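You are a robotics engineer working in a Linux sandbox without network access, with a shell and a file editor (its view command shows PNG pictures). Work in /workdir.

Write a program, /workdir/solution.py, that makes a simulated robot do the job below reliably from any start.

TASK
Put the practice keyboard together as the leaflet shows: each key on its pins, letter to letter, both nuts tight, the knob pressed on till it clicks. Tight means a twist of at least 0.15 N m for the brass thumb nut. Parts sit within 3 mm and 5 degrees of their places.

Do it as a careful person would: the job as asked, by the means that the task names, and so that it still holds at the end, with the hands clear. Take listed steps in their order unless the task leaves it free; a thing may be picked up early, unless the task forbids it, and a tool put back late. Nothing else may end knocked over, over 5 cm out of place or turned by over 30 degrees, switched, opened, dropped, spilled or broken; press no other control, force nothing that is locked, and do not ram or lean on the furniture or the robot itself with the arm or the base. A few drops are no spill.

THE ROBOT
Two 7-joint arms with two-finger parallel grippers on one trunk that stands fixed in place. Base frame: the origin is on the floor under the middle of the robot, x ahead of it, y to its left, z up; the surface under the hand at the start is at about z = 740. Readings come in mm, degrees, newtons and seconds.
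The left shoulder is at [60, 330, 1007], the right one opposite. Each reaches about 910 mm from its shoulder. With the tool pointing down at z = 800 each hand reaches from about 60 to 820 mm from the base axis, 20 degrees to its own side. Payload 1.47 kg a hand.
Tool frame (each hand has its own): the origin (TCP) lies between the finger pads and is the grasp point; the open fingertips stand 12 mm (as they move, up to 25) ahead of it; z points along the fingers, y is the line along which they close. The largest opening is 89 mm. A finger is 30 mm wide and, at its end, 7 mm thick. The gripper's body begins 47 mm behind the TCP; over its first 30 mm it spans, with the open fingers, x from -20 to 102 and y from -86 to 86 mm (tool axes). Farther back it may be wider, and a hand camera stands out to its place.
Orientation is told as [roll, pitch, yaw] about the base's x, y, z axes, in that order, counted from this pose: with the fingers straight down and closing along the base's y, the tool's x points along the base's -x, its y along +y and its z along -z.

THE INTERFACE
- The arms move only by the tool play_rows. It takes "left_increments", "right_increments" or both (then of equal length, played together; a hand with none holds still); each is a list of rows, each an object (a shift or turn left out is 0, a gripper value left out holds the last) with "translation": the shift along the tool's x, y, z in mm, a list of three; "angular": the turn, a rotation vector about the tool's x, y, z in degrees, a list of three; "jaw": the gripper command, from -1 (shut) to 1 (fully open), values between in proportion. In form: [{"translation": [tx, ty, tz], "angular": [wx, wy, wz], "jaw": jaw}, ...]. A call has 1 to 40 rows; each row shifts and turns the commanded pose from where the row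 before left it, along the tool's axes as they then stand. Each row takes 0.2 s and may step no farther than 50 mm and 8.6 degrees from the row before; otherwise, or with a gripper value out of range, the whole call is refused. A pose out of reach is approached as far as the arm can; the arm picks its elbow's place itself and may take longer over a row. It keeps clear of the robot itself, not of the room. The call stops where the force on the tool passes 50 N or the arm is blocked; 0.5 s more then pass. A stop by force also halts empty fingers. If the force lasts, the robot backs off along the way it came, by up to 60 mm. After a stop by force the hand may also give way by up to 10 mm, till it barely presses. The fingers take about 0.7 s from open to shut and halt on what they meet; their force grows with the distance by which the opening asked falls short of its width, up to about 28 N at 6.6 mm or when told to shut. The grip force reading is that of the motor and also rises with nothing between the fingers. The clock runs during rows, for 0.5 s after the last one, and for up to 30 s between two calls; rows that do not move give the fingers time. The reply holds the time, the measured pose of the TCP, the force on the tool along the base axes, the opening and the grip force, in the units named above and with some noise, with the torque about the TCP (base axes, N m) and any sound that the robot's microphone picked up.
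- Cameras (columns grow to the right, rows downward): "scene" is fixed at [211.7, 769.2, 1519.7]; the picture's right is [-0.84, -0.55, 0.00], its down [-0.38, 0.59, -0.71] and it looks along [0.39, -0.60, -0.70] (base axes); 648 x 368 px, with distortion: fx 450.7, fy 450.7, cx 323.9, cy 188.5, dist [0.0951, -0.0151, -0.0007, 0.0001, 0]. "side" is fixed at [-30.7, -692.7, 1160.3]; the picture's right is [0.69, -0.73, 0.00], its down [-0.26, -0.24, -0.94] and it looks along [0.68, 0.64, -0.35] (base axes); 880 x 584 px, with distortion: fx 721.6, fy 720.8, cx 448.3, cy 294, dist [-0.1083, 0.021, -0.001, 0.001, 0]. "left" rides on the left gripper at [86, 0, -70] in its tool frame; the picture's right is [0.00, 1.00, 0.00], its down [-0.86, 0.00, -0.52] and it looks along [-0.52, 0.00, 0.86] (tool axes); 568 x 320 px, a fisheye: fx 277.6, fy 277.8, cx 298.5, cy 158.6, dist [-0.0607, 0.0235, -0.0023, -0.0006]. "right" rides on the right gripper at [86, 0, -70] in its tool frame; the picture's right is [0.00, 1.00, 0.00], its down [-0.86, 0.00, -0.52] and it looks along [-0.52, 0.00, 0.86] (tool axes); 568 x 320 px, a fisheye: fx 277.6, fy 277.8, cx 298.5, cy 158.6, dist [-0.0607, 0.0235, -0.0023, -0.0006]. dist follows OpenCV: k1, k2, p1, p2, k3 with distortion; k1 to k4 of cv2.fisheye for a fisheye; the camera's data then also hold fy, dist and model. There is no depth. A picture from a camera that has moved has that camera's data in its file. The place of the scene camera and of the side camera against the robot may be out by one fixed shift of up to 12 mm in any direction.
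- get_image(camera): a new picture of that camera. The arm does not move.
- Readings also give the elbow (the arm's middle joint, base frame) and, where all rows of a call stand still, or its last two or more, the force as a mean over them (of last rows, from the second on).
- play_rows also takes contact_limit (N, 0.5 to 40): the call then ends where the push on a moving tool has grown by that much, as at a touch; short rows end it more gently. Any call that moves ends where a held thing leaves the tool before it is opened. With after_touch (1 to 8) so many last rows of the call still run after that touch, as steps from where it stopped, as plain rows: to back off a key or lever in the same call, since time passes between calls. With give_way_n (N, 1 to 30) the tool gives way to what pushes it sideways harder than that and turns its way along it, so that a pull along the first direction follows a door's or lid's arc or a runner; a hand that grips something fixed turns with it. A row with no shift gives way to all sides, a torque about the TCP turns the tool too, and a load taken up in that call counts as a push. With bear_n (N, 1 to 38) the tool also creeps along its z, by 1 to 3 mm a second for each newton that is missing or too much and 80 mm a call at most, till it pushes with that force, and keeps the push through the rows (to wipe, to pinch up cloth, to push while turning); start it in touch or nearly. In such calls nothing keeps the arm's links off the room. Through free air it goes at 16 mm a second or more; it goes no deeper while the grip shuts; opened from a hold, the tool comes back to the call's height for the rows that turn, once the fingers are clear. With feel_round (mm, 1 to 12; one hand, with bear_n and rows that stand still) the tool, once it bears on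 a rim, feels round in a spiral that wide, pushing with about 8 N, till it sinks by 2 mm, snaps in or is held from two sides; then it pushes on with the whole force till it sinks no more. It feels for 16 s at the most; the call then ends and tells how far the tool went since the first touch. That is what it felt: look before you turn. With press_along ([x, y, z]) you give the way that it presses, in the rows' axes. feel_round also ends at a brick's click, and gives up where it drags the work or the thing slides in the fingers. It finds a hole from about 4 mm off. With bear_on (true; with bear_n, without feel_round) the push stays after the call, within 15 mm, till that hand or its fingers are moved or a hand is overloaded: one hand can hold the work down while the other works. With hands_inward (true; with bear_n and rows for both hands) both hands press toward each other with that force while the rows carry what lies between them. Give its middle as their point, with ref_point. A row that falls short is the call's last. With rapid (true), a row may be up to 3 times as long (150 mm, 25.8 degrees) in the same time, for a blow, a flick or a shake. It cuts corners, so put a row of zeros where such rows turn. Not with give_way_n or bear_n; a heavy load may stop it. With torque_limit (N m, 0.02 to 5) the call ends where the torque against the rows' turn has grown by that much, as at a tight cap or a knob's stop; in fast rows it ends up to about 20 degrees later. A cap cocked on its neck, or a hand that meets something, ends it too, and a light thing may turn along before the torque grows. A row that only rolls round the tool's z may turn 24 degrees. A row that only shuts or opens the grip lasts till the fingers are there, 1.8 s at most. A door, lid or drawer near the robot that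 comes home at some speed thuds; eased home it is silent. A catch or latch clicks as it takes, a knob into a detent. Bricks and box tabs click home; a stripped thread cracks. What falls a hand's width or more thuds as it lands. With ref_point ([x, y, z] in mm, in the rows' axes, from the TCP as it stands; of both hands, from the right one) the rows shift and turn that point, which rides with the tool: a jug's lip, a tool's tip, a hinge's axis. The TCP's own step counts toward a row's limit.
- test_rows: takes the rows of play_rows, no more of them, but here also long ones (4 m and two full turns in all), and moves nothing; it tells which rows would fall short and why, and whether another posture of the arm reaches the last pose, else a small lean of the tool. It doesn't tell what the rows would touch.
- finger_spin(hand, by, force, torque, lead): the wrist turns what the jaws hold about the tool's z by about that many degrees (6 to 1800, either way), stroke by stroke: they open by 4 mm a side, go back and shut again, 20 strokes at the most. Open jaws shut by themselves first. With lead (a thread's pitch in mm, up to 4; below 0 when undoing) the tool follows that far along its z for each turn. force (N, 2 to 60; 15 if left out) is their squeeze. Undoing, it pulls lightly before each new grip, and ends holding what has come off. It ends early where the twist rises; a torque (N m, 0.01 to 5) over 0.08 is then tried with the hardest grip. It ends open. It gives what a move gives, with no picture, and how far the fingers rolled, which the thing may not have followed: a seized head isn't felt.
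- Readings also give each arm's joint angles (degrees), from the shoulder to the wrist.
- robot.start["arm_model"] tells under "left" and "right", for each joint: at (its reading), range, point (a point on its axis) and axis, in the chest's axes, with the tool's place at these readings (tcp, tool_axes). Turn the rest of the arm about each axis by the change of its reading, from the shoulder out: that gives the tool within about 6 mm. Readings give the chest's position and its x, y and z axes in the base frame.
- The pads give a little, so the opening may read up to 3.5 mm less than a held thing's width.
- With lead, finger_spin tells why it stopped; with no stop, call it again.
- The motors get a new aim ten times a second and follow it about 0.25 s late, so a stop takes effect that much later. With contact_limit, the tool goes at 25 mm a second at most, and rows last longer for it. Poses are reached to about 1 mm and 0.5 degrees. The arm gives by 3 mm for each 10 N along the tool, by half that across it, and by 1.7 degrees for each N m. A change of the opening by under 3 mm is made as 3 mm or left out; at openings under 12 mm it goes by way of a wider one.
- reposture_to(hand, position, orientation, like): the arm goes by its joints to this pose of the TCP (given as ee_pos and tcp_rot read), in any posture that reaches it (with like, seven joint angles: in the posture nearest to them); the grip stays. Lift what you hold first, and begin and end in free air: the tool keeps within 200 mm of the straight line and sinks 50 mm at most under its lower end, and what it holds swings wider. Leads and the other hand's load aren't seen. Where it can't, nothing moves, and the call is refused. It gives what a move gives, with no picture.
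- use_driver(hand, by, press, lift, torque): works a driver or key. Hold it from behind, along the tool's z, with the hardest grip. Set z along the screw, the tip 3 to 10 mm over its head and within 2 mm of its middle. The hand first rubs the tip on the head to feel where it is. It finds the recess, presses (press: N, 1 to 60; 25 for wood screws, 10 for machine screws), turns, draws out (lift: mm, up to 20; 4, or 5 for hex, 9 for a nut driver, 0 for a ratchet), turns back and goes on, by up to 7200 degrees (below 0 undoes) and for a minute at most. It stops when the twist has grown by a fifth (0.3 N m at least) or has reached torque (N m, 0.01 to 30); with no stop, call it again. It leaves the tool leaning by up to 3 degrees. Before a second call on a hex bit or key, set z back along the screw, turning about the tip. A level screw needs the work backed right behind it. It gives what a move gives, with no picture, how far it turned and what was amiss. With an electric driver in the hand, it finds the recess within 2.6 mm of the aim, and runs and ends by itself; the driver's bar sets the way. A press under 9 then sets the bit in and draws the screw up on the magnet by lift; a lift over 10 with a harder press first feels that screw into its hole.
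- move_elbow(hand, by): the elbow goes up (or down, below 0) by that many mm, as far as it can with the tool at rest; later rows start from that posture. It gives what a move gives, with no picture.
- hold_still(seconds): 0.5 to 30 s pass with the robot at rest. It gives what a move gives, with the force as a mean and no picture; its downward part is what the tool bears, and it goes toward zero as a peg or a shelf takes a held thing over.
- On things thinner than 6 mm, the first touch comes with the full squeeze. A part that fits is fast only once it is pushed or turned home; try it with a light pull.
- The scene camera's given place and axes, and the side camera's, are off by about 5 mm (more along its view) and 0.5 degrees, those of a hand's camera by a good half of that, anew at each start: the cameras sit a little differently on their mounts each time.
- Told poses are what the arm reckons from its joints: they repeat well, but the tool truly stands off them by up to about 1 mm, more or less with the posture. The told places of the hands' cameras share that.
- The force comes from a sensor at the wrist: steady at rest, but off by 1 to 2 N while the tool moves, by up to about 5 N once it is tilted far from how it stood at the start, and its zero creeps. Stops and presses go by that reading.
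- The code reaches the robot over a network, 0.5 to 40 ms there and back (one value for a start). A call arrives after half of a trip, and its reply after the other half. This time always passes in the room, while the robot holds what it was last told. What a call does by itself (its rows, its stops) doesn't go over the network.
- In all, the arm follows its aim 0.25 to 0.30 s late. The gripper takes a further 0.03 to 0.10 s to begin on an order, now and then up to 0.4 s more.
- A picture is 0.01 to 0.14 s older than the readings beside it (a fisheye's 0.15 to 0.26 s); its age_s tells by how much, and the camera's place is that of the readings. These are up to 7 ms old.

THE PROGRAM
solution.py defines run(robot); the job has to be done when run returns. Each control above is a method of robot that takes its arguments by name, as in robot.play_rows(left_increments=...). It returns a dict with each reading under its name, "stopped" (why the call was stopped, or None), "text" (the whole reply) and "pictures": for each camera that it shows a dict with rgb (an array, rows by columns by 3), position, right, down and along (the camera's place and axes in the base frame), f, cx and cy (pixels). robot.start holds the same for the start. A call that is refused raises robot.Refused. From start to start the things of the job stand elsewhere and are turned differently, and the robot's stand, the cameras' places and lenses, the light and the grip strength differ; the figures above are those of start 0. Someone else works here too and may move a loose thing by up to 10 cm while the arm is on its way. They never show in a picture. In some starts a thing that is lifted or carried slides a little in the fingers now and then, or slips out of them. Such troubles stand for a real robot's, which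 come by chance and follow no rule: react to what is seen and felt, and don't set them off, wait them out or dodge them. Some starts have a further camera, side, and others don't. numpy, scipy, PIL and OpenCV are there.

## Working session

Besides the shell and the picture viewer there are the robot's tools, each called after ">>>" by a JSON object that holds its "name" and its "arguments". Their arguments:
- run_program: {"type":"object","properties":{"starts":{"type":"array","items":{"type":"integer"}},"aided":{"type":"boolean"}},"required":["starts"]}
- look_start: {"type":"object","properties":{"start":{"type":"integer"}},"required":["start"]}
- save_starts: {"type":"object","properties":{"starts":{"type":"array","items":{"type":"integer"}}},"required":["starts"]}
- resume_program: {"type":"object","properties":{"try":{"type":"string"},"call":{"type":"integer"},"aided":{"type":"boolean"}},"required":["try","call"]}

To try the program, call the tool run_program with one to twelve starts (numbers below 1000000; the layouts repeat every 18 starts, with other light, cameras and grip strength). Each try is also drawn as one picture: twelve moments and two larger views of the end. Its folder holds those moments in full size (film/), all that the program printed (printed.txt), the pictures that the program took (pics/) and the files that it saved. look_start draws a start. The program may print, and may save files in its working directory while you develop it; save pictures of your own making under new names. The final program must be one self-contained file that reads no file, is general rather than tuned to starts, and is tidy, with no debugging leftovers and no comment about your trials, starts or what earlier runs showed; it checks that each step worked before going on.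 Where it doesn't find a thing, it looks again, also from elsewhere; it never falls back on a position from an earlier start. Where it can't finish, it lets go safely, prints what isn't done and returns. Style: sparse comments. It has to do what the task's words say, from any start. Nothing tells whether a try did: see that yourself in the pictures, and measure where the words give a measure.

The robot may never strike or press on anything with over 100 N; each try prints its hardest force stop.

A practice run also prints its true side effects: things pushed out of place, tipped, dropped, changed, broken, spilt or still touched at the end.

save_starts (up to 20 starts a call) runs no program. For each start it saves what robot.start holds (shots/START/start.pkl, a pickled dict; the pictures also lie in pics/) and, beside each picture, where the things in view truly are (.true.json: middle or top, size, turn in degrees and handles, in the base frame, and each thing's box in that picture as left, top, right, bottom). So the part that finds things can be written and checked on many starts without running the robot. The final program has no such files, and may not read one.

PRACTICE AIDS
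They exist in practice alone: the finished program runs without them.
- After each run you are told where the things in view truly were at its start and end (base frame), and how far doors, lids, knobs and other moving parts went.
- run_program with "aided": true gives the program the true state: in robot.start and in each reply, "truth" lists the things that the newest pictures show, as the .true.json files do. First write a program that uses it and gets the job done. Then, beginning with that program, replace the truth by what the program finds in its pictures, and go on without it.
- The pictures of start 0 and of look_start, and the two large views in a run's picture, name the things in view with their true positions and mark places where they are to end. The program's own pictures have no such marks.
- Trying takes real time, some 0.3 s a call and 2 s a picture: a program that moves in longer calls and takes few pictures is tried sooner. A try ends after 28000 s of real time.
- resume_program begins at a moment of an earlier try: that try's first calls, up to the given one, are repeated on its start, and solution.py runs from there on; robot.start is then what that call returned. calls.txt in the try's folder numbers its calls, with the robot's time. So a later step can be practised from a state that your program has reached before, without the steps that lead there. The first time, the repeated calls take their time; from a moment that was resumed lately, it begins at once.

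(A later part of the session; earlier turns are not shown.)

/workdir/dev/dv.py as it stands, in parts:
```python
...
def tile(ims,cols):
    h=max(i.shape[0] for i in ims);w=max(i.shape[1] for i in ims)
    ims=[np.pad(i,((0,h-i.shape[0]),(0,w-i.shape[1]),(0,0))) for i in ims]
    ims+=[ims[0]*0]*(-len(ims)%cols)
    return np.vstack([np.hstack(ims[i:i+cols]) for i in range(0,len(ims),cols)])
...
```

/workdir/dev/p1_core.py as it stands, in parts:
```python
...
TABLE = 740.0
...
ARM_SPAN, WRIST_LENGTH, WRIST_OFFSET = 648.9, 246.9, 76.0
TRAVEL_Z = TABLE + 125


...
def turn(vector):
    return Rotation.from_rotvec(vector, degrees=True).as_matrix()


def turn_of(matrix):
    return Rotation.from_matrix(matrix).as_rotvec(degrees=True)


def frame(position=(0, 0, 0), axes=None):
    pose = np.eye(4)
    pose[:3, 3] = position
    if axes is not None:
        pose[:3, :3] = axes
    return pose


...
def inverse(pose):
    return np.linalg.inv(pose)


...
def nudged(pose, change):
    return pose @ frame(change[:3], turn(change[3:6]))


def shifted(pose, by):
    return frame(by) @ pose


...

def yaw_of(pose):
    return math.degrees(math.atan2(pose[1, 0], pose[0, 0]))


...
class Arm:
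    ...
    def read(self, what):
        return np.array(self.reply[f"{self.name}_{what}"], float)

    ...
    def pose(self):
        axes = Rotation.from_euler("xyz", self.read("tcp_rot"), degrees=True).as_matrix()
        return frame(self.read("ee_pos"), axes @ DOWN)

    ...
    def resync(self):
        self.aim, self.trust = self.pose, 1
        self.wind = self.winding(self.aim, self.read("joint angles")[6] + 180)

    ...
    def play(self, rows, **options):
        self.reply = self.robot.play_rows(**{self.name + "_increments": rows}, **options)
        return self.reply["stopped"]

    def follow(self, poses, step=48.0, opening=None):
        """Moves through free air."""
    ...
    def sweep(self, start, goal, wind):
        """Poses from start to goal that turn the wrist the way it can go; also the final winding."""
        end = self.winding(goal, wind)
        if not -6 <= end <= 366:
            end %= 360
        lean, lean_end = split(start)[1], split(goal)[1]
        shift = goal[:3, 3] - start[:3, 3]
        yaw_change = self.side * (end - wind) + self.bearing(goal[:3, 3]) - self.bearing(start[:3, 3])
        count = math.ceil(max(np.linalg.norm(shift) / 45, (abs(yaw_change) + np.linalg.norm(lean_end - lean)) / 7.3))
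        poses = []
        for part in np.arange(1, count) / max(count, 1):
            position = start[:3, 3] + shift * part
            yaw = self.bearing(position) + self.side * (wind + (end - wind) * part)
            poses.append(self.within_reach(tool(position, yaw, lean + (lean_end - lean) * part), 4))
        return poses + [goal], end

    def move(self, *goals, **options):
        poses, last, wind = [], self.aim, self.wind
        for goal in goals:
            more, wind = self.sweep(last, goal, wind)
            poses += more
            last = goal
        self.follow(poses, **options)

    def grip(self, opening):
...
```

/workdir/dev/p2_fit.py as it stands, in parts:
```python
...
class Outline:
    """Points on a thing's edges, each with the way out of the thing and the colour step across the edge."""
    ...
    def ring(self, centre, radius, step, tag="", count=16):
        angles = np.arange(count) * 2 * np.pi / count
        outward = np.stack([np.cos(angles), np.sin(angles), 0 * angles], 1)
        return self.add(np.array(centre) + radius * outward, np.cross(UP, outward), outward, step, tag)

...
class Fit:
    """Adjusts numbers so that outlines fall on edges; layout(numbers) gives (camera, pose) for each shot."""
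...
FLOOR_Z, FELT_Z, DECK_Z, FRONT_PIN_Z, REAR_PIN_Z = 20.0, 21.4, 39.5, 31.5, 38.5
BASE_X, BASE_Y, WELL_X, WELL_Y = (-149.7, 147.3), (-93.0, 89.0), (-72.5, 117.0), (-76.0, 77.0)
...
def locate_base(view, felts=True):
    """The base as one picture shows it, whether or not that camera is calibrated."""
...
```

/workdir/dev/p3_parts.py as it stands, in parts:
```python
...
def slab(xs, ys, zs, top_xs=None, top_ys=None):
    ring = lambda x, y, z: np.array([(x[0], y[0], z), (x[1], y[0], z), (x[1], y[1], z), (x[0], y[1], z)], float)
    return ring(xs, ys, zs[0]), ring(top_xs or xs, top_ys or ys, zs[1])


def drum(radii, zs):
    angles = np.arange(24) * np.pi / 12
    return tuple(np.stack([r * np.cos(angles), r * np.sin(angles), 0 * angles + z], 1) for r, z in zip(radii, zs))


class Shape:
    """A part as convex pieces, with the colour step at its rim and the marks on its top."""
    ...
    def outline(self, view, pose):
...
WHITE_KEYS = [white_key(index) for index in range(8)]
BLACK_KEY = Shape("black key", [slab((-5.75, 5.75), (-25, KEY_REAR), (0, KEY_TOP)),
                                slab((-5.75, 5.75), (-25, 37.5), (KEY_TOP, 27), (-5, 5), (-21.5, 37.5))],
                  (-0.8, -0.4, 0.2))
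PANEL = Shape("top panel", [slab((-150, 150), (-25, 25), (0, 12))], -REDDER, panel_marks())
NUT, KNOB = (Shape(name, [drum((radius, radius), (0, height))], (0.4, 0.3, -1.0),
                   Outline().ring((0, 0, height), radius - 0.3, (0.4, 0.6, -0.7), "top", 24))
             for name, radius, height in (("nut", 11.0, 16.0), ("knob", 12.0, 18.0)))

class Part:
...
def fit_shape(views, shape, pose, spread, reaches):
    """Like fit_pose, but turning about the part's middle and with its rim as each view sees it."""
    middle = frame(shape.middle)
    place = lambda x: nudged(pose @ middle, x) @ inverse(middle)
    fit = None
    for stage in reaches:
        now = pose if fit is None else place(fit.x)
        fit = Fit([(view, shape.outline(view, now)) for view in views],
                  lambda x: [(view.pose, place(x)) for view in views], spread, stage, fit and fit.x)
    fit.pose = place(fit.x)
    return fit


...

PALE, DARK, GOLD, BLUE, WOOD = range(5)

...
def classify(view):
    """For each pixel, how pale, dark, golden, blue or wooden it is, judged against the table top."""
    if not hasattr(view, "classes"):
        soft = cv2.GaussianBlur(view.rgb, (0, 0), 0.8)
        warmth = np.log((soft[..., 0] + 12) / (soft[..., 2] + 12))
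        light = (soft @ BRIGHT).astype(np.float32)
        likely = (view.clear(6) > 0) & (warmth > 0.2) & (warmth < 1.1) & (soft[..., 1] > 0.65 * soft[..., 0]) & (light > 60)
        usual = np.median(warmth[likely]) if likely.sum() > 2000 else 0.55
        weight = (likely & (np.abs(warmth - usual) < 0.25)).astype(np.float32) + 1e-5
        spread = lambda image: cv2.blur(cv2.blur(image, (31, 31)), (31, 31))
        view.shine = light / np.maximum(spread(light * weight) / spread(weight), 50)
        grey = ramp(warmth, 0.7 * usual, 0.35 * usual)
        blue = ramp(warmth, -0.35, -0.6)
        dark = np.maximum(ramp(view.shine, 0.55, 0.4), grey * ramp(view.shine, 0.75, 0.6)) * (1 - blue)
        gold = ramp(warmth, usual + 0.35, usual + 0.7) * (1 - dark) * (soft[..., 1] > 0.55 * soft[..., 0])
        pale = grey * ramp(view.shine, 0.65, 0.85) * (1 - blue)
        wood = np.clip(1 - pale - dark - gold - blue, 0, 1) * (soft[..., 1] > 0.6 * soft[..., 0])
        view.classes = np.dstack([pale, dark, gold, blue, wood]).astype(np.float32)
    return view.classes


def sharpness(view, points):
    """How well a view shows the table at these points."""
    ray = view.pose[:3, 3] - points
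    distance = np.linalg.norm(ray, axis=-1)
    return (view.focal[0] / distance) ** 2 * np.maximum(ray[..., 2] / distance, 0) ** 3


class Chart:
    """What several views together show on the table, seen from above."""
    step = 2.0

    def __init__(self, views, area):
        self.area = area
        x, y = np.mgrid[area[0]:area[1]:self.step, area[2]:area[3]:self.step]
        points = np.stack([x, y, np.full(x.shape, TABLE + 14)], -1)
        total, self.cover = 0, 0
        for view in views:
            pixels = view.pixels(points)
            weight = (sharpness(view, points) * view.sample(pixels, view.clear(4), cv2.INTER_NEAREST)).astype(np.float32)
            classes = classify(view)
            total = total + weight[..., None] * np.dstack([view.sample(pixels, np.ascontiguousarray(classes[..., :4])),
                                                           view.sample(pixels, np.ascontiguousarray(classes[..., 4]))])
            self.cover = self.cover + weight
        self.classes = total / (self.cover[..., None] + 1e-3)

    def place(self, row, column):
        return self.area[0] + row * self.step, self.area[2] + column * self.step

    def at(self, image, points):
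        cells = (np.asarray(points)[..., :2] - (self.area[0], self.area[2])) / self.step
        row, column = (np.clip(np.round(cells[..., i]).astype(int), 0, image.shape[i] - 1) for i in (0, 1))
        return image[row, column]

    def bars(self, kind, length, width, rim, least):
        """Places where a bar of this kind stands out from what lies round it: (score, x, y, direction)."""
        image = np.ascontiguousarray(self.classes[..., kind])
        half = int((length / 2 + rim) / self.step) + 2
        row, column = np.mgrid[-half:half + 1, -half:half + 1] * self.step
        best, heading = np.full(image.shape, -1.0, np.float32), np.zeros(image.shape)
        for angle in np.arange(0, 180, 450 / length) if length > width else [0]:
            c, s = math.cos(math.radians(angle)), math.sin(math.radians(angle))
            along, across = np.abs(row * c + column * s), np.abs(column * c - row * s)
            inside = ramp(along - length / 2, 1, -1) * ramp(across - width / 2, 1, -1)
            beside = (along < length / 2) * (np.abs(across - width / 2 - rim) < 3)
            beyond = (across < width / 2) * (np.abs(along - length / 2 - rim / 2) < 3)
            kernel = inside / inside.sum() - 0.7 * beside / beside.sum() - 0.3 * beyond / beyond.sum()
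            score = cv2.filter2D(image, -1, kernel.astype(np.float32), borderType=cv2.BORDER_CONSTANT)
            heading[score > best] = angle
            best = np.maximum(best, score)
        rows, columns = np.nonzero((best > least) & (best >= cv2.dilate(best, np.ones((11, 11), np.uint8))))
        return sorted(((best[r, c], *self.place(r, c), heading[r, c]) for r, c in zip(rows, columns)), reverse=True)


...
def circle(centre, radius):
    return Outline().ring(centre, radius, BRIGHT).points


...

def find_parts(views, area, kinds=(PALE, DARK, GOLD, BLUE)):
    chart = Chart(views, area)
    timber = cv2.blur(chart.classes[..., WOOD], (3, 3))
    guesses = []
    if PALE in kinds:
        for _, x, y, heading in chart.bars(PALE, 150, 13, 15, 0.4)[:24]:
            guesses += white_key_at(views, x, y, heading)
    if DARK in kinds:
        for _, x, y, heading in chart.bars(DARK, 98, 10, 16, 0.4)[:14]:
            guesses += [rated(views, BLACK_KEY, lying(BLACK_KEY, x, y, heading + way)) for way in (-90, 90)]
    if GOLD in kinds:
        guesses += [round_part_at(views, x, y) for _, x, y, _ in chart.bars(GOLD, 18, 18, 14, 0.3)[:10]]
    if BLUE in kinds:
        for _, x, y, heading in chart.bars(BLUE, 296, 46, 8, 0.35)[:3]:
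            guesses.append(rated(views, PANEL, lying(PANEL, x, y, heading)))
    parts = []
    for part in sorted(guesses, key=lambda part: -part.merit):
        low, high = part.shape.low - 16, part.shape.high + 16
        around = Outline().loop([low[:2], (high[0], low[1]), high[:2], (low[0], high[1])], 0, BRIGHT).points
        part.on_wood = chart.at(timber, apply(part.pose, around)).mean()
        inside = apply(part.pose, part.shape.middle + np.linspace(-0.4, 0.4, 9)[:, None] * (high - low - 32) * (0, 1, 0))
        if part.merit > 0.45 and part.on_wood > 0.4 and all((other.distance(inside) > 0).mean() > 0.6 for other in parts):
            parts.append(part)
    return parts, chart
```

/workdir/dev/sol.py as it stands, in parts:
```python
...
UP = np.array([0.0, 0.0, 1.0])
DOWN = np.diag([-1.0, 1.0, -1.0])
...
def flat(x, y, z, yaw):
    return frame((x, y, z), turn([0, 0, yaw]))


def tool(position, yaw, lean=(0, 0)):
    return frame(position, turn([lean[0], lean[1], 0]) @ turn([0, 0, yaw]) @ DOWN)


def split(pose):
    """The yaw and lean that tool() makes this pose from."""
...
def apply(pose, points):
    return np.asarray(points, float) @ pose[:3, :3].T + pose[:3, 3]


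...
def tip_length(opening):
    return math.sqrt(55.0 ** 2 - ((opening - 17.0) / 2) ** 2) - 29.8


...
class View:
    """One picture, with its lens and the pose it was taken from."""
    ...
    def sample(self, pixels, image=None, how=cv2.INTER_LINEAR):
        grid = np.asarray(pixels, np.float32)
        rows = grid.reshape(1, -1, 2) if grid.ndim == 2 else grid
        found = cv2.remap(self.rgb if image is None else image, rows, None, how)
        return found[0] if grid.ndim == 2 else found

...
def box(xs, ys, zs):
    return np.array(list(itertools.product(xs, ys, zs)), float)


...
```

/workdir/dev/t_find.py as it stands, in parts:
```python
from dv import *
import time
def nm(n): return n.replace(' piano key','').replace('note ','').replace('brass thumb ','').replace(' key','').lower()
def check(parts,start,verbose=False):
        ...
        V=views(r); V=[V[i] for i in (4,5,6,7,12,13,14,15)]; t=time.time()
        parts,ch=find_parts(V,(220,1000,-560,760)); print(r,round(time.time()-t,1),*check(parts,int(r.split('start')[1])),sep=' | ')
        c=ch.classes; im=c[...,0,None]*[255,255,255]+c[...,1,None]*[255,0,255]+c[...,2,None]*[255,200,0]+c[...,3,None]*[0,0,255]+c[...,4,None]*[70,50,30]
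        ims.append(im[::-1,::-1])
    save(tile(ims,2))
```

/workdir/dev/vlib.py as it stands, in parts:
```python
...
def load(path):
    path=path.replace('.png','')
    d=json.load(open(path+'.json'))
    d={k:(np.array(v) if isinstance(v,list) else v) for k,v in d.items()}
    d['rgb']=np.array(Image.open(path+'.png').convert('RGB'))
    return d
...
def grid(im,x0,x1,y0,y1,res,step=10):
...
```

View /tmp/a.png

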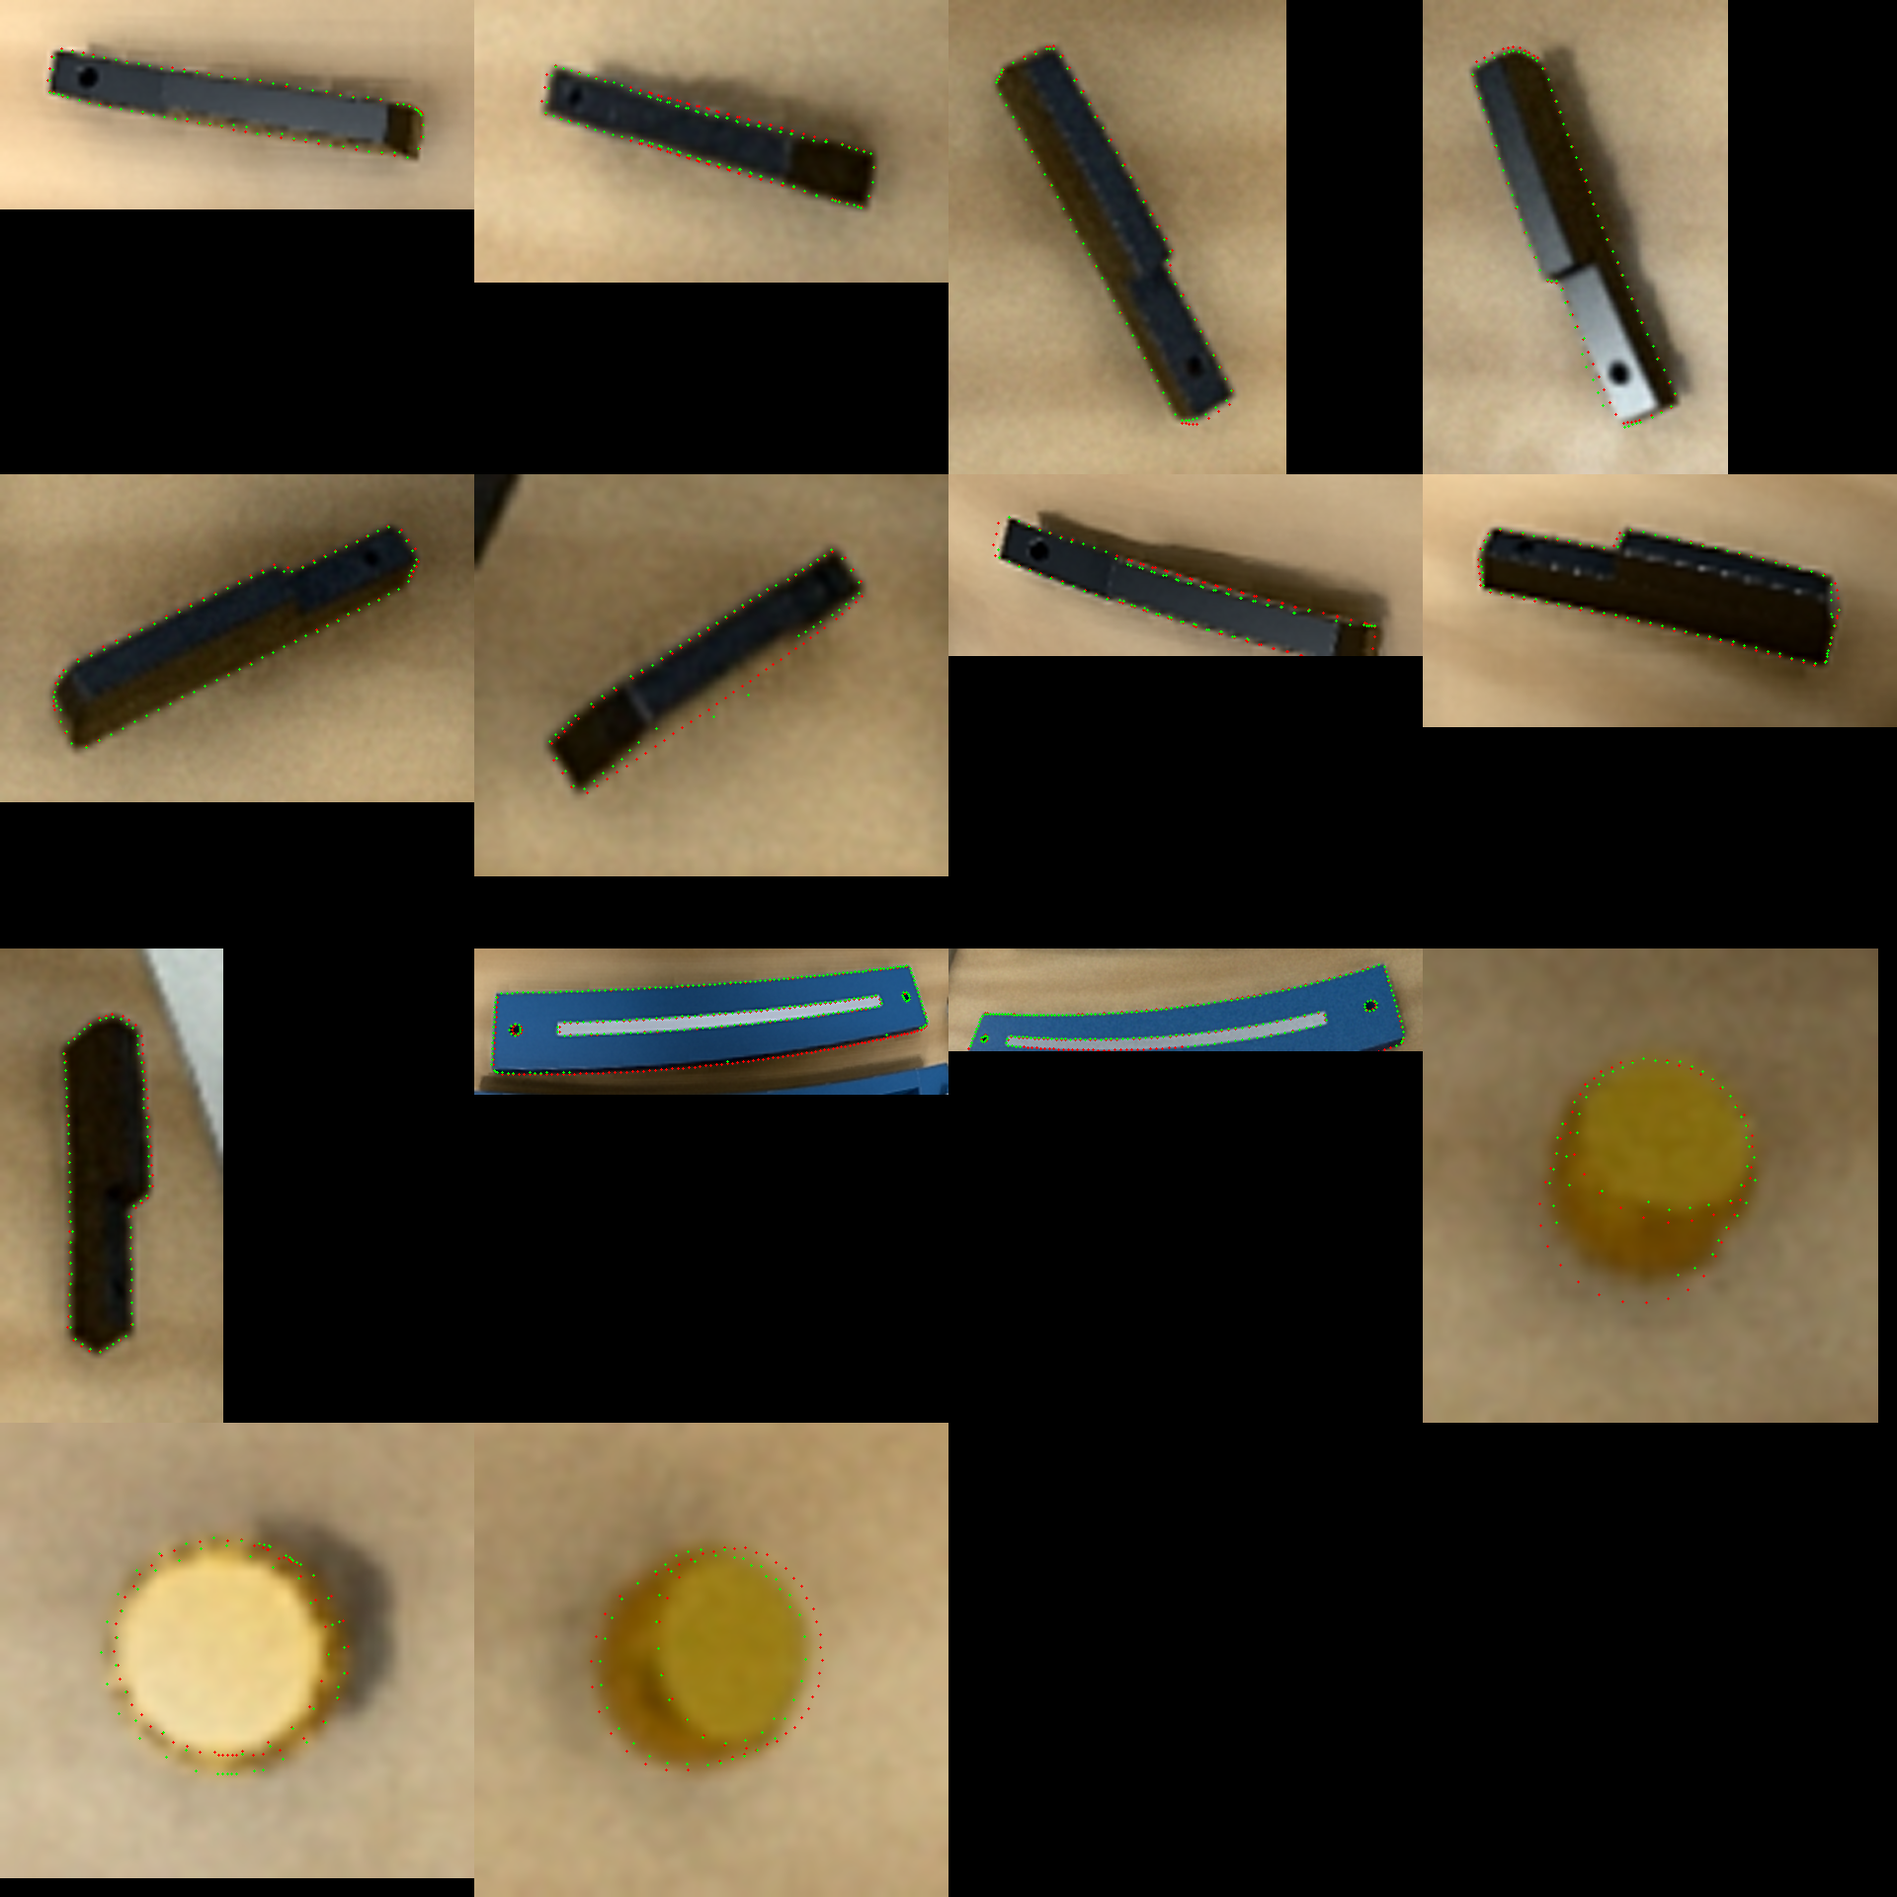

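```bash
cd /workdir/dev; python3 - <<'E'
s=open('p1_core.py').read()
s=s.replace('''TRAVEL_Z = TABLE + 125
''','')
s=s.replace('''        poses = []
        for part in np.arange(1, count) / max(count, 1):
''','''        poses = []
        for part in np.r_[0.35, 1:count, count - 0.35] / count if count > 1 else []:
''')
s=s.replace('''    def move(self, *goals, **options):
        poses, last, wind = [], self.aim, self.wind
        for goal in goals:
            more, wind = self.sweep(last, goal, wind)
            poses += more
            last = goal
        self.follow(poses, **options)
''','''    def path(self, goals):
        poses, last, wind = [], self.aim, self.wind
        for goal in goals:
            more, wind = self.sweep(last, goal, wind)
            poses += more
            last = goal
        return poses

    def move(self, *goals, **options):
        self.follow(self.path(goals), **options)

    def touch(self, goal, limit, step):
        """Goes straight to the goal unless it meets something; tells how many mm were left."""
        start, way = self.aim, goal[:3, 3] - self.aim[:3, 3]
        rows = self.rows([goal], max(step, np.linalg.norm(way) / 39))
        if not self.play(rows, contact_limit=limit):
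            self.aim = goal.copy()
            return 0.0
        part = np.clip((self.pose[:3, 3] - start[:3, 3]) @ way / (way @ way), 0, 1)
        self.aim = frame(start[:3, 3] + part * way, start[:3, :3] @ turn(part * turn_of(start[:3, :3].T @ goal[:3, :3])))
        return max(0.01, (1 - part) * float(np.linalg.norm(way)))

    def bear(self, force, rows=3, **options):
        """Presses along the fingers with this force."""
        self.play([{}] * rows if isinstance(rows, int) else rows, bear_n=force, **options)
        self.resync()
''')
s=s.replace('''def yaw_of(pose):''','''def backed(pose, by):
    return pose @ frame((0, 0, -by))


def yaw_of(pose):''')
open('p1_core.py','w').write(s)

s=open('p3_parts.py').read()
s=s.replace('''    place = lambda x: nudged(pose @ middle, x) @ inverse(middle)
    fit = None
    for stage in reaches:
        now = pose if fit is None else place(fit.x)
        fit = Fit([(view, shape.outline(view, now)) for view in views],
                  lambda x: [(view.pose, place(x)) for view in views], spread, stage, fit and fit.x)
''','''    place = lambda x: nudged(pose @ middle, x) @ inverse(middle)
    spread = np.r_[spread, [0.5] * 2 * (len(views) - 1)]
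    layout = lambda x: [(shifted(view.pose, (*x[4 + 2 * i:6 + 2 * i], 0)) if i else view.pose, place(x))
                        for i, view in enumerate(views)]
    fit = None
    for stage in reaches:
        now = pose if fit is None else place(fit.x)
        fit = Fit([(view, shape.outline(view, now)) for view in views], layout, spread, stage, fit and fit.x)
''')
s=s.replace('''NUT, KNOB = (Shape(name, [drum((radius, radius), (0, height))], (0.4, 0.3, -1.0),
                   Outline().ring((0, 0, height), radius - 0.3, (0.4, 0.6, -0.7), "top", 24))
             for name, radius, height in (("nut", 11.0, 16.0), ("knob", 12.0, 18.0)))''','''NUT, KNOB = (Shape(name, [drum((radius, radius), (1, height - 1))], (0.4, 0.3, -1.0),
                   Outline().ring((0, 0, height), top, (0.4, 0.6, -0.7), "top", 24))
             for name, radius, top, height in (("nut", 10.7, 9.8, 16.0), ("knob", 12.0, 11.5, 18.0)))''')
open('p3_parts.py','w').write(s)
E
python3 t_find.py 006_start18 006_start20 006_start24 006_start30
python3 - <<'E'
import json,glob
for t in json.load(open(glob.glob('/workdir/shots/0/pics/*scene.true.json')[0]))['things']:
    if 'nut' in t['name'] or 'panel' in t['name'] or 'note e' in t['name']: print(t)
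E
```

```text
006_start18 | 10.9 | MISS high c piano key [710.0, 297.0, 748.0] | nut d0.2 a0.0 m0.64 w1.00 0.94 | nut d0.4 a0.0 m0.60 w1.00 1.03 | EXTRA nut [776. 371.] m0.54 w0.95 1.09
006_start20 | 9.6 | MISS black piano key [576.0, -103.0, 753.0] | MISS note b piano key [723.0, 415.0, 748.0] | top panel d0.7 a-0.1 m0.49 w0.94 0.00 | nut d0.1 a0.0 m0.70 w0.98 0.67 | nut d0.7 a0.0 m0.64 w1.00 0.82 | EXTRA nut [664. 529.] m0.67 w0.99 1.19 | EXTRA B [746. 414.] m0.47 w0.93 0.00
006_start24 | 11.6 | black key d1.3 a-0.5 m0.59 w0.90 0.00 | top panel d0.8 a-0.2 m0.48 w0.97 0.00 | nut d0.4 a0.0 m0.65 w0.99 0.83 | nut d0.9 a0.0 m0.67 w0.99 0.74 | EXTRA nut [495. 422.] m0.69 w1.00 1.25 | EXTRA B [872. -37.] m0.45 w0.51 0.00
006_start30 | 10.5 | black key d2.6 a-0.7 m0.95 w0.98 0.00 | nut d2.2 a0.0 m0.70 w0.99 0.93 | nut d2.1 a0.0 m0.56 w0.99 0.60 | EXTRA nut [730. 458.] m0.50 w0.99 1.14
{'name': 'note e piano key', 'centre': [576.0, 349.0, 748.0], 'size': [23.0, 150.0, 16.0], 'yaw': -94.0, 'tilt': 0, 'foot_top_z': [740.0, 756.0], 'box': [262, 246, 321, 294]}
{'name': 'top panel', 'centre': [800.0, 43.0, 746.0], 'size': [300.0, 50.0, 12.0], 'yaw': -84.0, 'tilt': 0, 'foot_top_z': [740.0, 752.0], 'box': [250, 120, 323, 193]}
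{'name': 'brass thumb nut', 'centre': [884.0, -251.0, 748.0], 'size': [24.0, 24.0, 16.0], 'yaw': 121.0, 'tilt': 0, 'foot_top_z': [740.0, 756.0], 'box': [319, 88, 327, 97]}
{'name': 'brass thumb nut', 'centre': [772.0, -297.0, 748.0], 'size': [24.0, 24.0, 16.0], 'yaw': 18.0, 'tilt': 0, 'foot_top_z': [740.0, 756.0], 'box': [357, 92, 365, 100]}
```

```bash
cd /workdir/dev; cat > p4_plan.py <<'E'


# ---------------------------------------------------------------- room to move

STUDS, STUD_Z, SHAFT, SHAFT_Z = ((-138.0, 64.0), (134.0, 64.0)), 60.0, (-112.5, 3.8), 52.0
BASE = Shape("base", [slab(BASE_X, BASE_Y, (0, DECK_Z))]
             + [slab((x - 3, x + 3), (y - 3, y + 3), (DECK_Z, STUD_Z)) for x, y in (*STUDS, SHAFT)])


def disc(radius):
    return cv2.getStructuringElement(cv2.MORPH_ELLIPSE, (2 * round(radius / Chart.step) + 1,) * 2)


def finger_points(opening, tip):
    half = opening / 2
    one = np.vstack([box(np.linspace(-15, 15, 5), (half, half + 7), (tip,)),
                     box((-12, 0, 12), (half + 12,), (tip - 18,)), box((-15, 0, 15), (half + 18,), (tip - 40,)),
                     box((-15, 15), (half + 30, half + 42), (tip - 60,))])
    return np.vstack([one, one * (1, -1, 1)])


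BODY_POINTS = np.vstack([box((-20, 20), np.linspace(-45, 45, 7), (-47,)),
                         box(np.linspace(38, 102, 5), (-30, -15, 0, 15, 30), (-47,)), box((102,), (-30, 0, 30), (-77,)),
                         circle((0, 0, -120), 55)[::2], circle((0, 0, -220), 55)[::2]])


def hand_points(opening, tip=None):
    return np.vstack([finger_points(opening, tip or tip_length(opening)), BODY_POINTS])


def carry(poses, points):
    """The points as each of a stack of poses carries them."""
    return np.einsum("nij,pj->npi", poses[:, :3, :3], points) + poses[:, None, :3, 3]


def heights_of(parts):
    heights = np.zeros(Chart.size, np.float32)
    for part in parts:
        for piece in part.shape.pieces:
            corners = apply(part.pose, np.vstack(piece))
            hull = cv2.convexHull(np.round(Chart.cells(corners)[:, ::-1]).astype(np.int32))
            heights = np.maximum(heights, cv2.fillConvexPoly(0 * heights, hull, float(corners[:, 2].max() - TABLE)))
    return heights


def room_on(bare, parts):
    """For each cell, how far it lies from all that is neither table top nor a known part; below 0 inside."""
    known = cv2.morphologyEx(bare.astype(np.uint8), cv2.MORPH_OPEN, disc(6)) | cv2.dilate(
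        (heights_of(parts) > 0).astype(np.uint8), disc(4))
    count, labels = cv2.connectedComponents(known)
    known = labels == 1 + np.argmax(np.bincount(labels.ravel(), minlength=2)[1:])
    other = cv2.morphologyEx((~known).astype(np.uint8), cv2.MORPH_OPEN, disc(20))
    return Chart.step * (cv2.distanceTransform(1 - other, cv2.DIST_L2, 3) - cv2.distanceTransform(other, cv2.DIST_L2, 3))


class Relief:
    """Tells how near a set of points comes to the parts on the table and to whatever else stands there."""
    CLASH = 1000

    def __init__(self, parts, room):
        heights = heights_of(parts)
        self.layers = [(cv2.dilate(heights, disc(margin)), over, cost)
                       for margin, over, cost in ((2, 2, self.CLASH), (8, 6, 40), (18, 12, 12))]
        self.room = room

    def crowding(self, points):
        cells, z = Chart.index(points), points[..., 2] - TABLE
        cost = (np.maximum(30 - self.room[cells].min(-1), 0) / 3) ** 2
        for heights, over, price in self.layers:
            top = heights[cells]
            cost = cost + price * ((top > 0) & (z < top + over)).any(-1)
        return cost


# ---------------------------------------------------------------- choosing grips

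class Grip:
    """How a hand takes a part: the tool's pose in the part's frame before and after the fingers shut."""

    def __init__(self, arm, before, after, width, opening, cost):
        self.arm, self.before, self.after, self.width, self.opening, self.cost = arm, before, after, width, opening, cost


def is_round(shape):
    return shape in (NUT, KNOB)


def twins(shape, pose):
    """The poses in which the part looks and fits the same."""
    return [pose @ flat(0, 0, 0, yaw) for yaw in range(0, 360, 15 if is_round(shape) else 180 if shape is PANEL else 360)]


def fitting_hold(shape):
    """The tool's pose in the part's frame for fitting it, and the width between the fingers."""
    if shape in WHITE_KEYS:
        place, depth, yaw, width = (0, -44), 6.5, 90, 22.5
    elif shape is BLACK_KEY:
        place, depth, yaw, width = (0, 6), 13, 90, 11.5
    elif shape is PANEL:
        place, depth, yaw, width = (30, 0), 9.5, 0, 50
    else:
        place, depth, yaw, width = (0, 0), 12, 0, shape.high[0] - shape.low[0]
    return tool((*place, shape.high[2] - depth + tip_length(width)), yaw), width


def handles(shape):
    """Where a part can be taken just to carry it: x, y, the fingers' yaw, the width, the cost."""
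    if is_round(shape):
        return [(0, 0, 0, shape.high[0] - shape.low[0], 0)]
    if shape is PANEL:
        return [(x, 0, 0, 50, (x / 10) ** 2) for x in range(-120, 121, 20)]
    if shape is BLACK_KEY:
        places = [(0, y, 11.5) for y in (-14, 5, 25, 45, 64)]
    else:
        tail = shape.pieces[1][0][:, 0]
        places = [(0, y, 22.5) for y in (-64, -46)] + [(tail.mean(), y, np.ptp(tail)) for y in (-4, 20, 44, 64)]
    return [(x, y, yaw, width, abs(y - shape.middle[1]) / 6) for x, y, width in places for yaw in (90, -90)]


def strain(arm, poses):
    slack = arm.slack(poses)
    return np.where(slack < 7, Relief.CLASH, np.maximum(25 - slack, 0))


def turning(arm, poses, others):
    """How many degrees the wrist winds between two stacks of poses."""
    def wind(pose):
        bearing = np.arctan2(pose[..., 1, 3] - arm.shoulder[1], pose[..., 0, 3] - arm.shoulder[0])
        return arm.side * np.degrees(np.arctan2(-pose[..., 0, 1], pose[..., 1, 1]) - bearing) % 360
    return np.abs(wind(poses) - wind(others))


def fitting_costs(arm, shape, poses, seats, relief):
    """For a part at each pose: what it costs this arm to fit it, with which opening and on which seat."""
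    hold, width = fitting_hold(shape)
    takes, puts = poses @ hold, np.array(seats) @ hold
    crowding = np.array([relief.crowding(carry(takes, hand_points(width + gap, tip_length(width)))) + price
                         for gap, price in ((16, 0), (8, 15))])
    ways = (strain(arm, puts) + turning(arm, takes[:, None], puts[None]) / 20 + np.maximum(60 - turning(
        arm, puts, tool(arm.shoulder + (500, 0, 0), 180)), 0) * 0 + np.linalg.norm(takes[:, None, :2, 3] - puts[:, :2, 3], axis=-1) / 30)
    return strain(arm, takes) + crowding.min(0) + ways.min(1), width + np.array([16, 8])[crowding.argmin(0)], ways.argmin(1)


def plan_fitting(arms, part, seats, relief):
    """The best way to take a part and fit it in one go: the grip, the part's pose for it and the seat."""
    poses, plans = np.array(twins(part.shape, part.pose)), []
    hold, width = fitting_hold(part.shape)
    for arm in arms:
        costs, openings, chosen = fitting_costs(arm, part.shape, poses, seats, relief)
        i = costs.argmin()
        plans.append((Grip(arm, hold, hold, width, openings[i], costs[i]), poses[i], seats[chosen[i]]))
    return min(plans, key=lambda plan: plan[0].cost)


def carrying_grips(arm, part, relief):
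    """Ways to take a part with a leaning hand, best first."""
    shape, found = part.shape, []
    skews = (0,) if is_round(shape) else (0, -10, 10, -20, 20) if shape is PANEL else (0, -12, 12, -24, 24, -36, 36)
    rolls = (0,) if is_round(shape) else (0, -3, 3, -6, 6) if shape is PANEL else (0, -5, 5, -10, 10)
    angles = np.array(list(itertools.product(skews, range(-36, 37, 4), rolls)), float)
    leans = Rotation.from_euler("YX", angles[:, 1:], degrees=True).as_matrix() @ DOWN
    itself = Relief([part], np.full(Chart.size, 99.0))
    for twin in twins(shape, np.eye(4)):
        for x, y, yaw, width, price in handles(shape):
            tip = tip_length(width)
            lift = 2.5 - (leans @ finger_points(width + 12, tip)[:10].T)[:, 2].min(1).clip(
                None, (leans @ (finger_points(width + 12, tip)[:10] * (1, -1, 1)).T)[:, 2].min(1))
            before, after = (np.tile(np.eye(4), (len(angles), 1, 1)) for _ in range(2))
            for poses, turns in ((before, yaw + angles[:, 0]), (after, yaw + 0 * angles[:, 0])):
                poses[:, :3, :3] = Rotation.from_euler("z", turns[:, None], degrees=True).as_matrix() @ leans
                poses[:, :3, 3] = (x, y, 0) - poses[:, :3, 2] * (tip - 7)
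                poses[:, 2, 3] = lift
                poses[:] = twin @ poses
            takes = part.pose @ before
            cost = strain(arm, takes) + price + np.abs(angles) @ (1.5, 1.0, 6.0)
            for skew in skews:
                chosen = np.nonzero((angles[:, 0] == skew) & (cost < Relief.CLASH))[0]
                if not len(chosen):
                    continue
                opening = width / math.cos(math.radians(skew)) + 30 * math.tan(math.radians(abs(skew))) + 12
                body = carry(takes[chosen], BODY_POINTS)
                swung = np.array([part.pose @ twin @ flat(x, y, 0, skew * share) @ frame((-x, -y, 0)) for share in (0.5, 1)])
                total = (cost[chosen] + relief.crowding(carry(takes[chosen], hand_points(opening, tip)))
                         + itself.crowding(body) + Relief.CLASH * (body[..., 2].min(1) < TABLE + 8)
                         + (relief.crowding(carry(swung, shape.edges.points)).max() if skew else 0))
                i = chosen[total.argmin()]
                found.append(Grip(arm, before[i], after[i], width, opening, total.min()))
    return sorted(found, key=lambda grip: grip.cost)


def plan_staging(arms, part, grip, seats, relief):
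    """Where to lay down a part held like this so that it can be fitted from there: the cost and the pose."""
    shape = part.shape
    x, y, yaw = (grid.ravel() for grid in np.mgrid[290:720:24, -360:600:24, 0:360:30])
    spots = np.tile(np.eye(4), (len(x), 1, 1))
    spots[:, :3, :3] = Rotation.from_euler("z", yaw[:, None], degrees=True).as_matrix()
    spots[:, :3, 3] = np.stack([x, y, TABLE + 0 * x], 1)
    puts, take = spots @ grip.after, part.pose @ grip.before
    cost = (strain(grip.arm, puts) + turning(grip.arm, puts, take) / 15
            + np.linalg.norm(puts[:, :2, 3] - take[:2, 3], axis=1) / 25 + np.maximum(380 - x, 0) / 4)
    low, high = shape.low - 8, shape.high + 8
    floor = box(*(np.linspace(low[i], high[i], int((high[i] - low[i]) / 15) + 2) for i in (0, 1)), (0,))
    good = np.nonzero(cost < Relief.CLASH)[0]
    cost[good] += 2 * relief.crowding(carry(spots[good], floor))
    good = np.nonzero(cost < Relief.CLASH)[0]
    cost[good] += relief.crowding(carry(puts[good], hand_points(grip.width + 14)))
    flips = twins(shape, np.eye(4))[::6 if is_round(shape) else 1]
    cost[good] += np.min([fitting_costs(arm, shape, spots[good] @ flip, seats[::3 if is_round(shape) else 1], relief)[0]
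                          for arm in arms for flip in flips], 0)
    return cost.min(), spots[cost.argmin()]


def plan_fetching(arms, part, seats, relief):
    """The best way to bring a part to where it can be taken for fitting: the grip and the spot."""
    plans = []
    for arm in arms:
        for grip in carrying_grips(arm, part, relief)[:1]:
            cost, spot = plan_staging(arms, part, grip, seats, relief)
            grip.cost += cost
            plans.append((grip, spot))
    return min(plans, key=lambda plan: plan[0].cost, default=(None, None))
E
python3 - <<'E'
s=open('/workdir/dev/p3_parts.py').read()
a=s.index('class Chart:'); b=s.index('    def bars(')
s=s[:a]+'''class Chart:
    """What several views together show on the table, seen from above."""
    corner, step, size = np.array([160.0, -620.0]), 2.0, (440, 730)

    def __init__(self, views):
        x, y = np.mgrid[:self.size[0], :self.size[1]] * self.step + self.corner[:, None, None]
        points = np.stack([x, y, np.full(x.shape, TABLE + 14)], -1)
        total, self.cover, self.bare = 0, 0, False
        for view in views:
            pixels, ground, clear = view.pixels(points), view.pixels(points - 14 * UP), view.clear(4)
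            sharp = sharpness(view, points).astype(np.float32)
            weight = sharp * view.sample(pixels, clear, cv2.INTER_NEAREST)
            kinds, wood = classify(view)
            total = total + weight[..., None] * view.sample(pixels, kinds)
            self.cover = self.cover + weight
            self.bare = self.bare | (view.sample(ground, wood * clear) > 0.6) & (sharp > 0.01)
        self.classes = total / (self.cover[..., None] + 1e-3)

    @classmethod
    def cells(cls, points):
        return (np.asarray(points)[..., :2] - cls.corner) / cls.step

    @classmethod
    def index(cls, points):
        cells = np.round(cls.cells(points)).astype(np.int32)
        return tuple(np.clip(cells[..., i], 0, cls.size[i] - 1) for i in (0, 1))

'''+s[b:]
s=s.replace("(best[r, c], *self.place(r, c), heading[r, c])","(best[r, c], *(self.corner + self.step * np.array([r, c])), heading[r, c])")
s=s.replace("PALE, DARK, GOLD, BLUE, WOOD = range(5)","PALE, DARK, GOLD, BLUE = range(4)")
s=s.replace("view.classes = np.dstack([pale, dark, gold, blue, wood]).astype(np.float32)","view.classes = np.dstack([pale, dark, gold, blue]).astype(np.float32), wood.astype(np.float32)")
s=s.replace('''def find_parts(views, area, kinds=(PALE, DARK, GOLD, BLUE)):
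    chart = Chart(views, area)
    timber = cv2.blur(chart.classes[..., WOOD], (3, 3))
''','''def find_parts(views, kinds=(PALE, DARK, GOLD, BLUE)):
    chart = Chart(views)
''')
s=s.replace("chart.at(timber, apply(part.pose, around)).mean()","chart.bare[chart.index(apply(part.pose, around))].mean()")
open('/workdir/dev/p3_parts.py','w').write(s)
s=open('/workdir/dev/t_find.py').read()
s=s.replace("find_parts(V,(220,1000,-560,760))","find_parts(V)").replace("c[...,4,None]*[70,50,30]","ch.bare[...,None]*[70,50,30]")
s=s.replace("        ims.append(","""        base=flat(*BASES[int(r.split('start')[1])%18],740,-90); room=room_on(ch.bare,parts+[Part(BASE,base)]); im[np.abs(room)<3]=(0,255,0); im[np.abs(room-30)<1]=(0,120,0)
        ims.append(""")
s=s.replace("import time\n","import time,pickle\nBASES=pickle.load(open('/workdir/dev/bases.pkl','rb'))\n")
open('/workdir/dev/t_find.py','w').write(s)
E
cat > /tmp/b.py <<'E'
import sys; sys.path.insert(0,'/workdir/dev')
from dv import *
B={}
for s in range(18):
    st=pickle.load(open(f'/workdir/shots/{s}/start.pkl','rb'))
    r=[]
    for h in ('left','right'):
        f=locate_base(View(st['pictures'][h],h,88.9))
        if f: r.append(f.pose[:2,3])
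    m=np.mean(r,0); B[s]=(573+50*round((m[0]-573)/50),38+50*round((m[1]-38)/50))
print(B); pickle.dump(B,open('/workdir/dev/bases.pkl','wb'))
print(st['arm_model']['left']['point'][1], st['chest position'])
E
python3 /tmp/b.py; python3 t_find.py 006_start18 006_start20 006_start24 006_start30
```

```text
{0: (623, 38), 1: (573, 88), 2: (573, 138), 3: (573, 88), 4: (573, 88), 5: (573, 88), 6: (623, 88), 7: (573, 38), 8: (573, 88), 9: (573, 88), 10: (573, 88), 11: (573, 88), 12: (623, 188), 13: (573, 38), 14: (573, 138), 15: (573, 88), 16: (573, 88), 17: (573, 38)}
[60.0, 330.0, 0.0] [-0.0, -0.2, 1006.9]
006_start18 | 13.0 | MISS high c piano key [710.0, 297.0, 748.0] | nut d0.2 a0.0 m0.64 w1.00 0.94 | nut d0.4 a0.0 m0.60 w1.00 1.03 | EXTRA nut [776. 371.] m0.54 w1.00 1.09
006_start20 | 9.5 | MISS black piano key [576.0, -103.0, 753.0] | MISS note b piano key [723.0, 415.0, 748.0] | top panel d0.7 a-0.1 m0.49 w1.00 0.00 | nut d0.1 a0.0 m0.70 w1.00 0.67 | nut d0.7 a0.0 m0.64 w1.00 0.82 | EXTRA nut [664. 529.] m0.67 w1.00 1.19 | EXTRA black key [220. 789.] m0.59 w0.59 0.00 | EXTRA B [746. 414.] m0.47 w0.99 0.00
006_start24 | 8.0 | black key d1.3 a-0.5 m0.59 w1.00 0.00 | top panel d0.8 a-0.2 m0.48 w1.00 0.00 | nut d0.4 a0.0 m0.65 w0.75 0.83 | nut d0.9 a0.0 m0.67 w1.00 0.74 | EXTRA nut [495. 422.] m0.69 w1.00 1.25 | EXTRA B [872. -37.] m0.45 w0.52 0.00
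006_start30 | 9.7 | black key d2.6 a-0.7 m0.95 w0.90 0.00 | nut d2.2 a0.0 m0.70 w1.00 0.93 | nut d2.1 a0.0 m0.56 w1.00 0.60 | EXTRA nut [730. 458.] m0.50 w1.00 1.14
```

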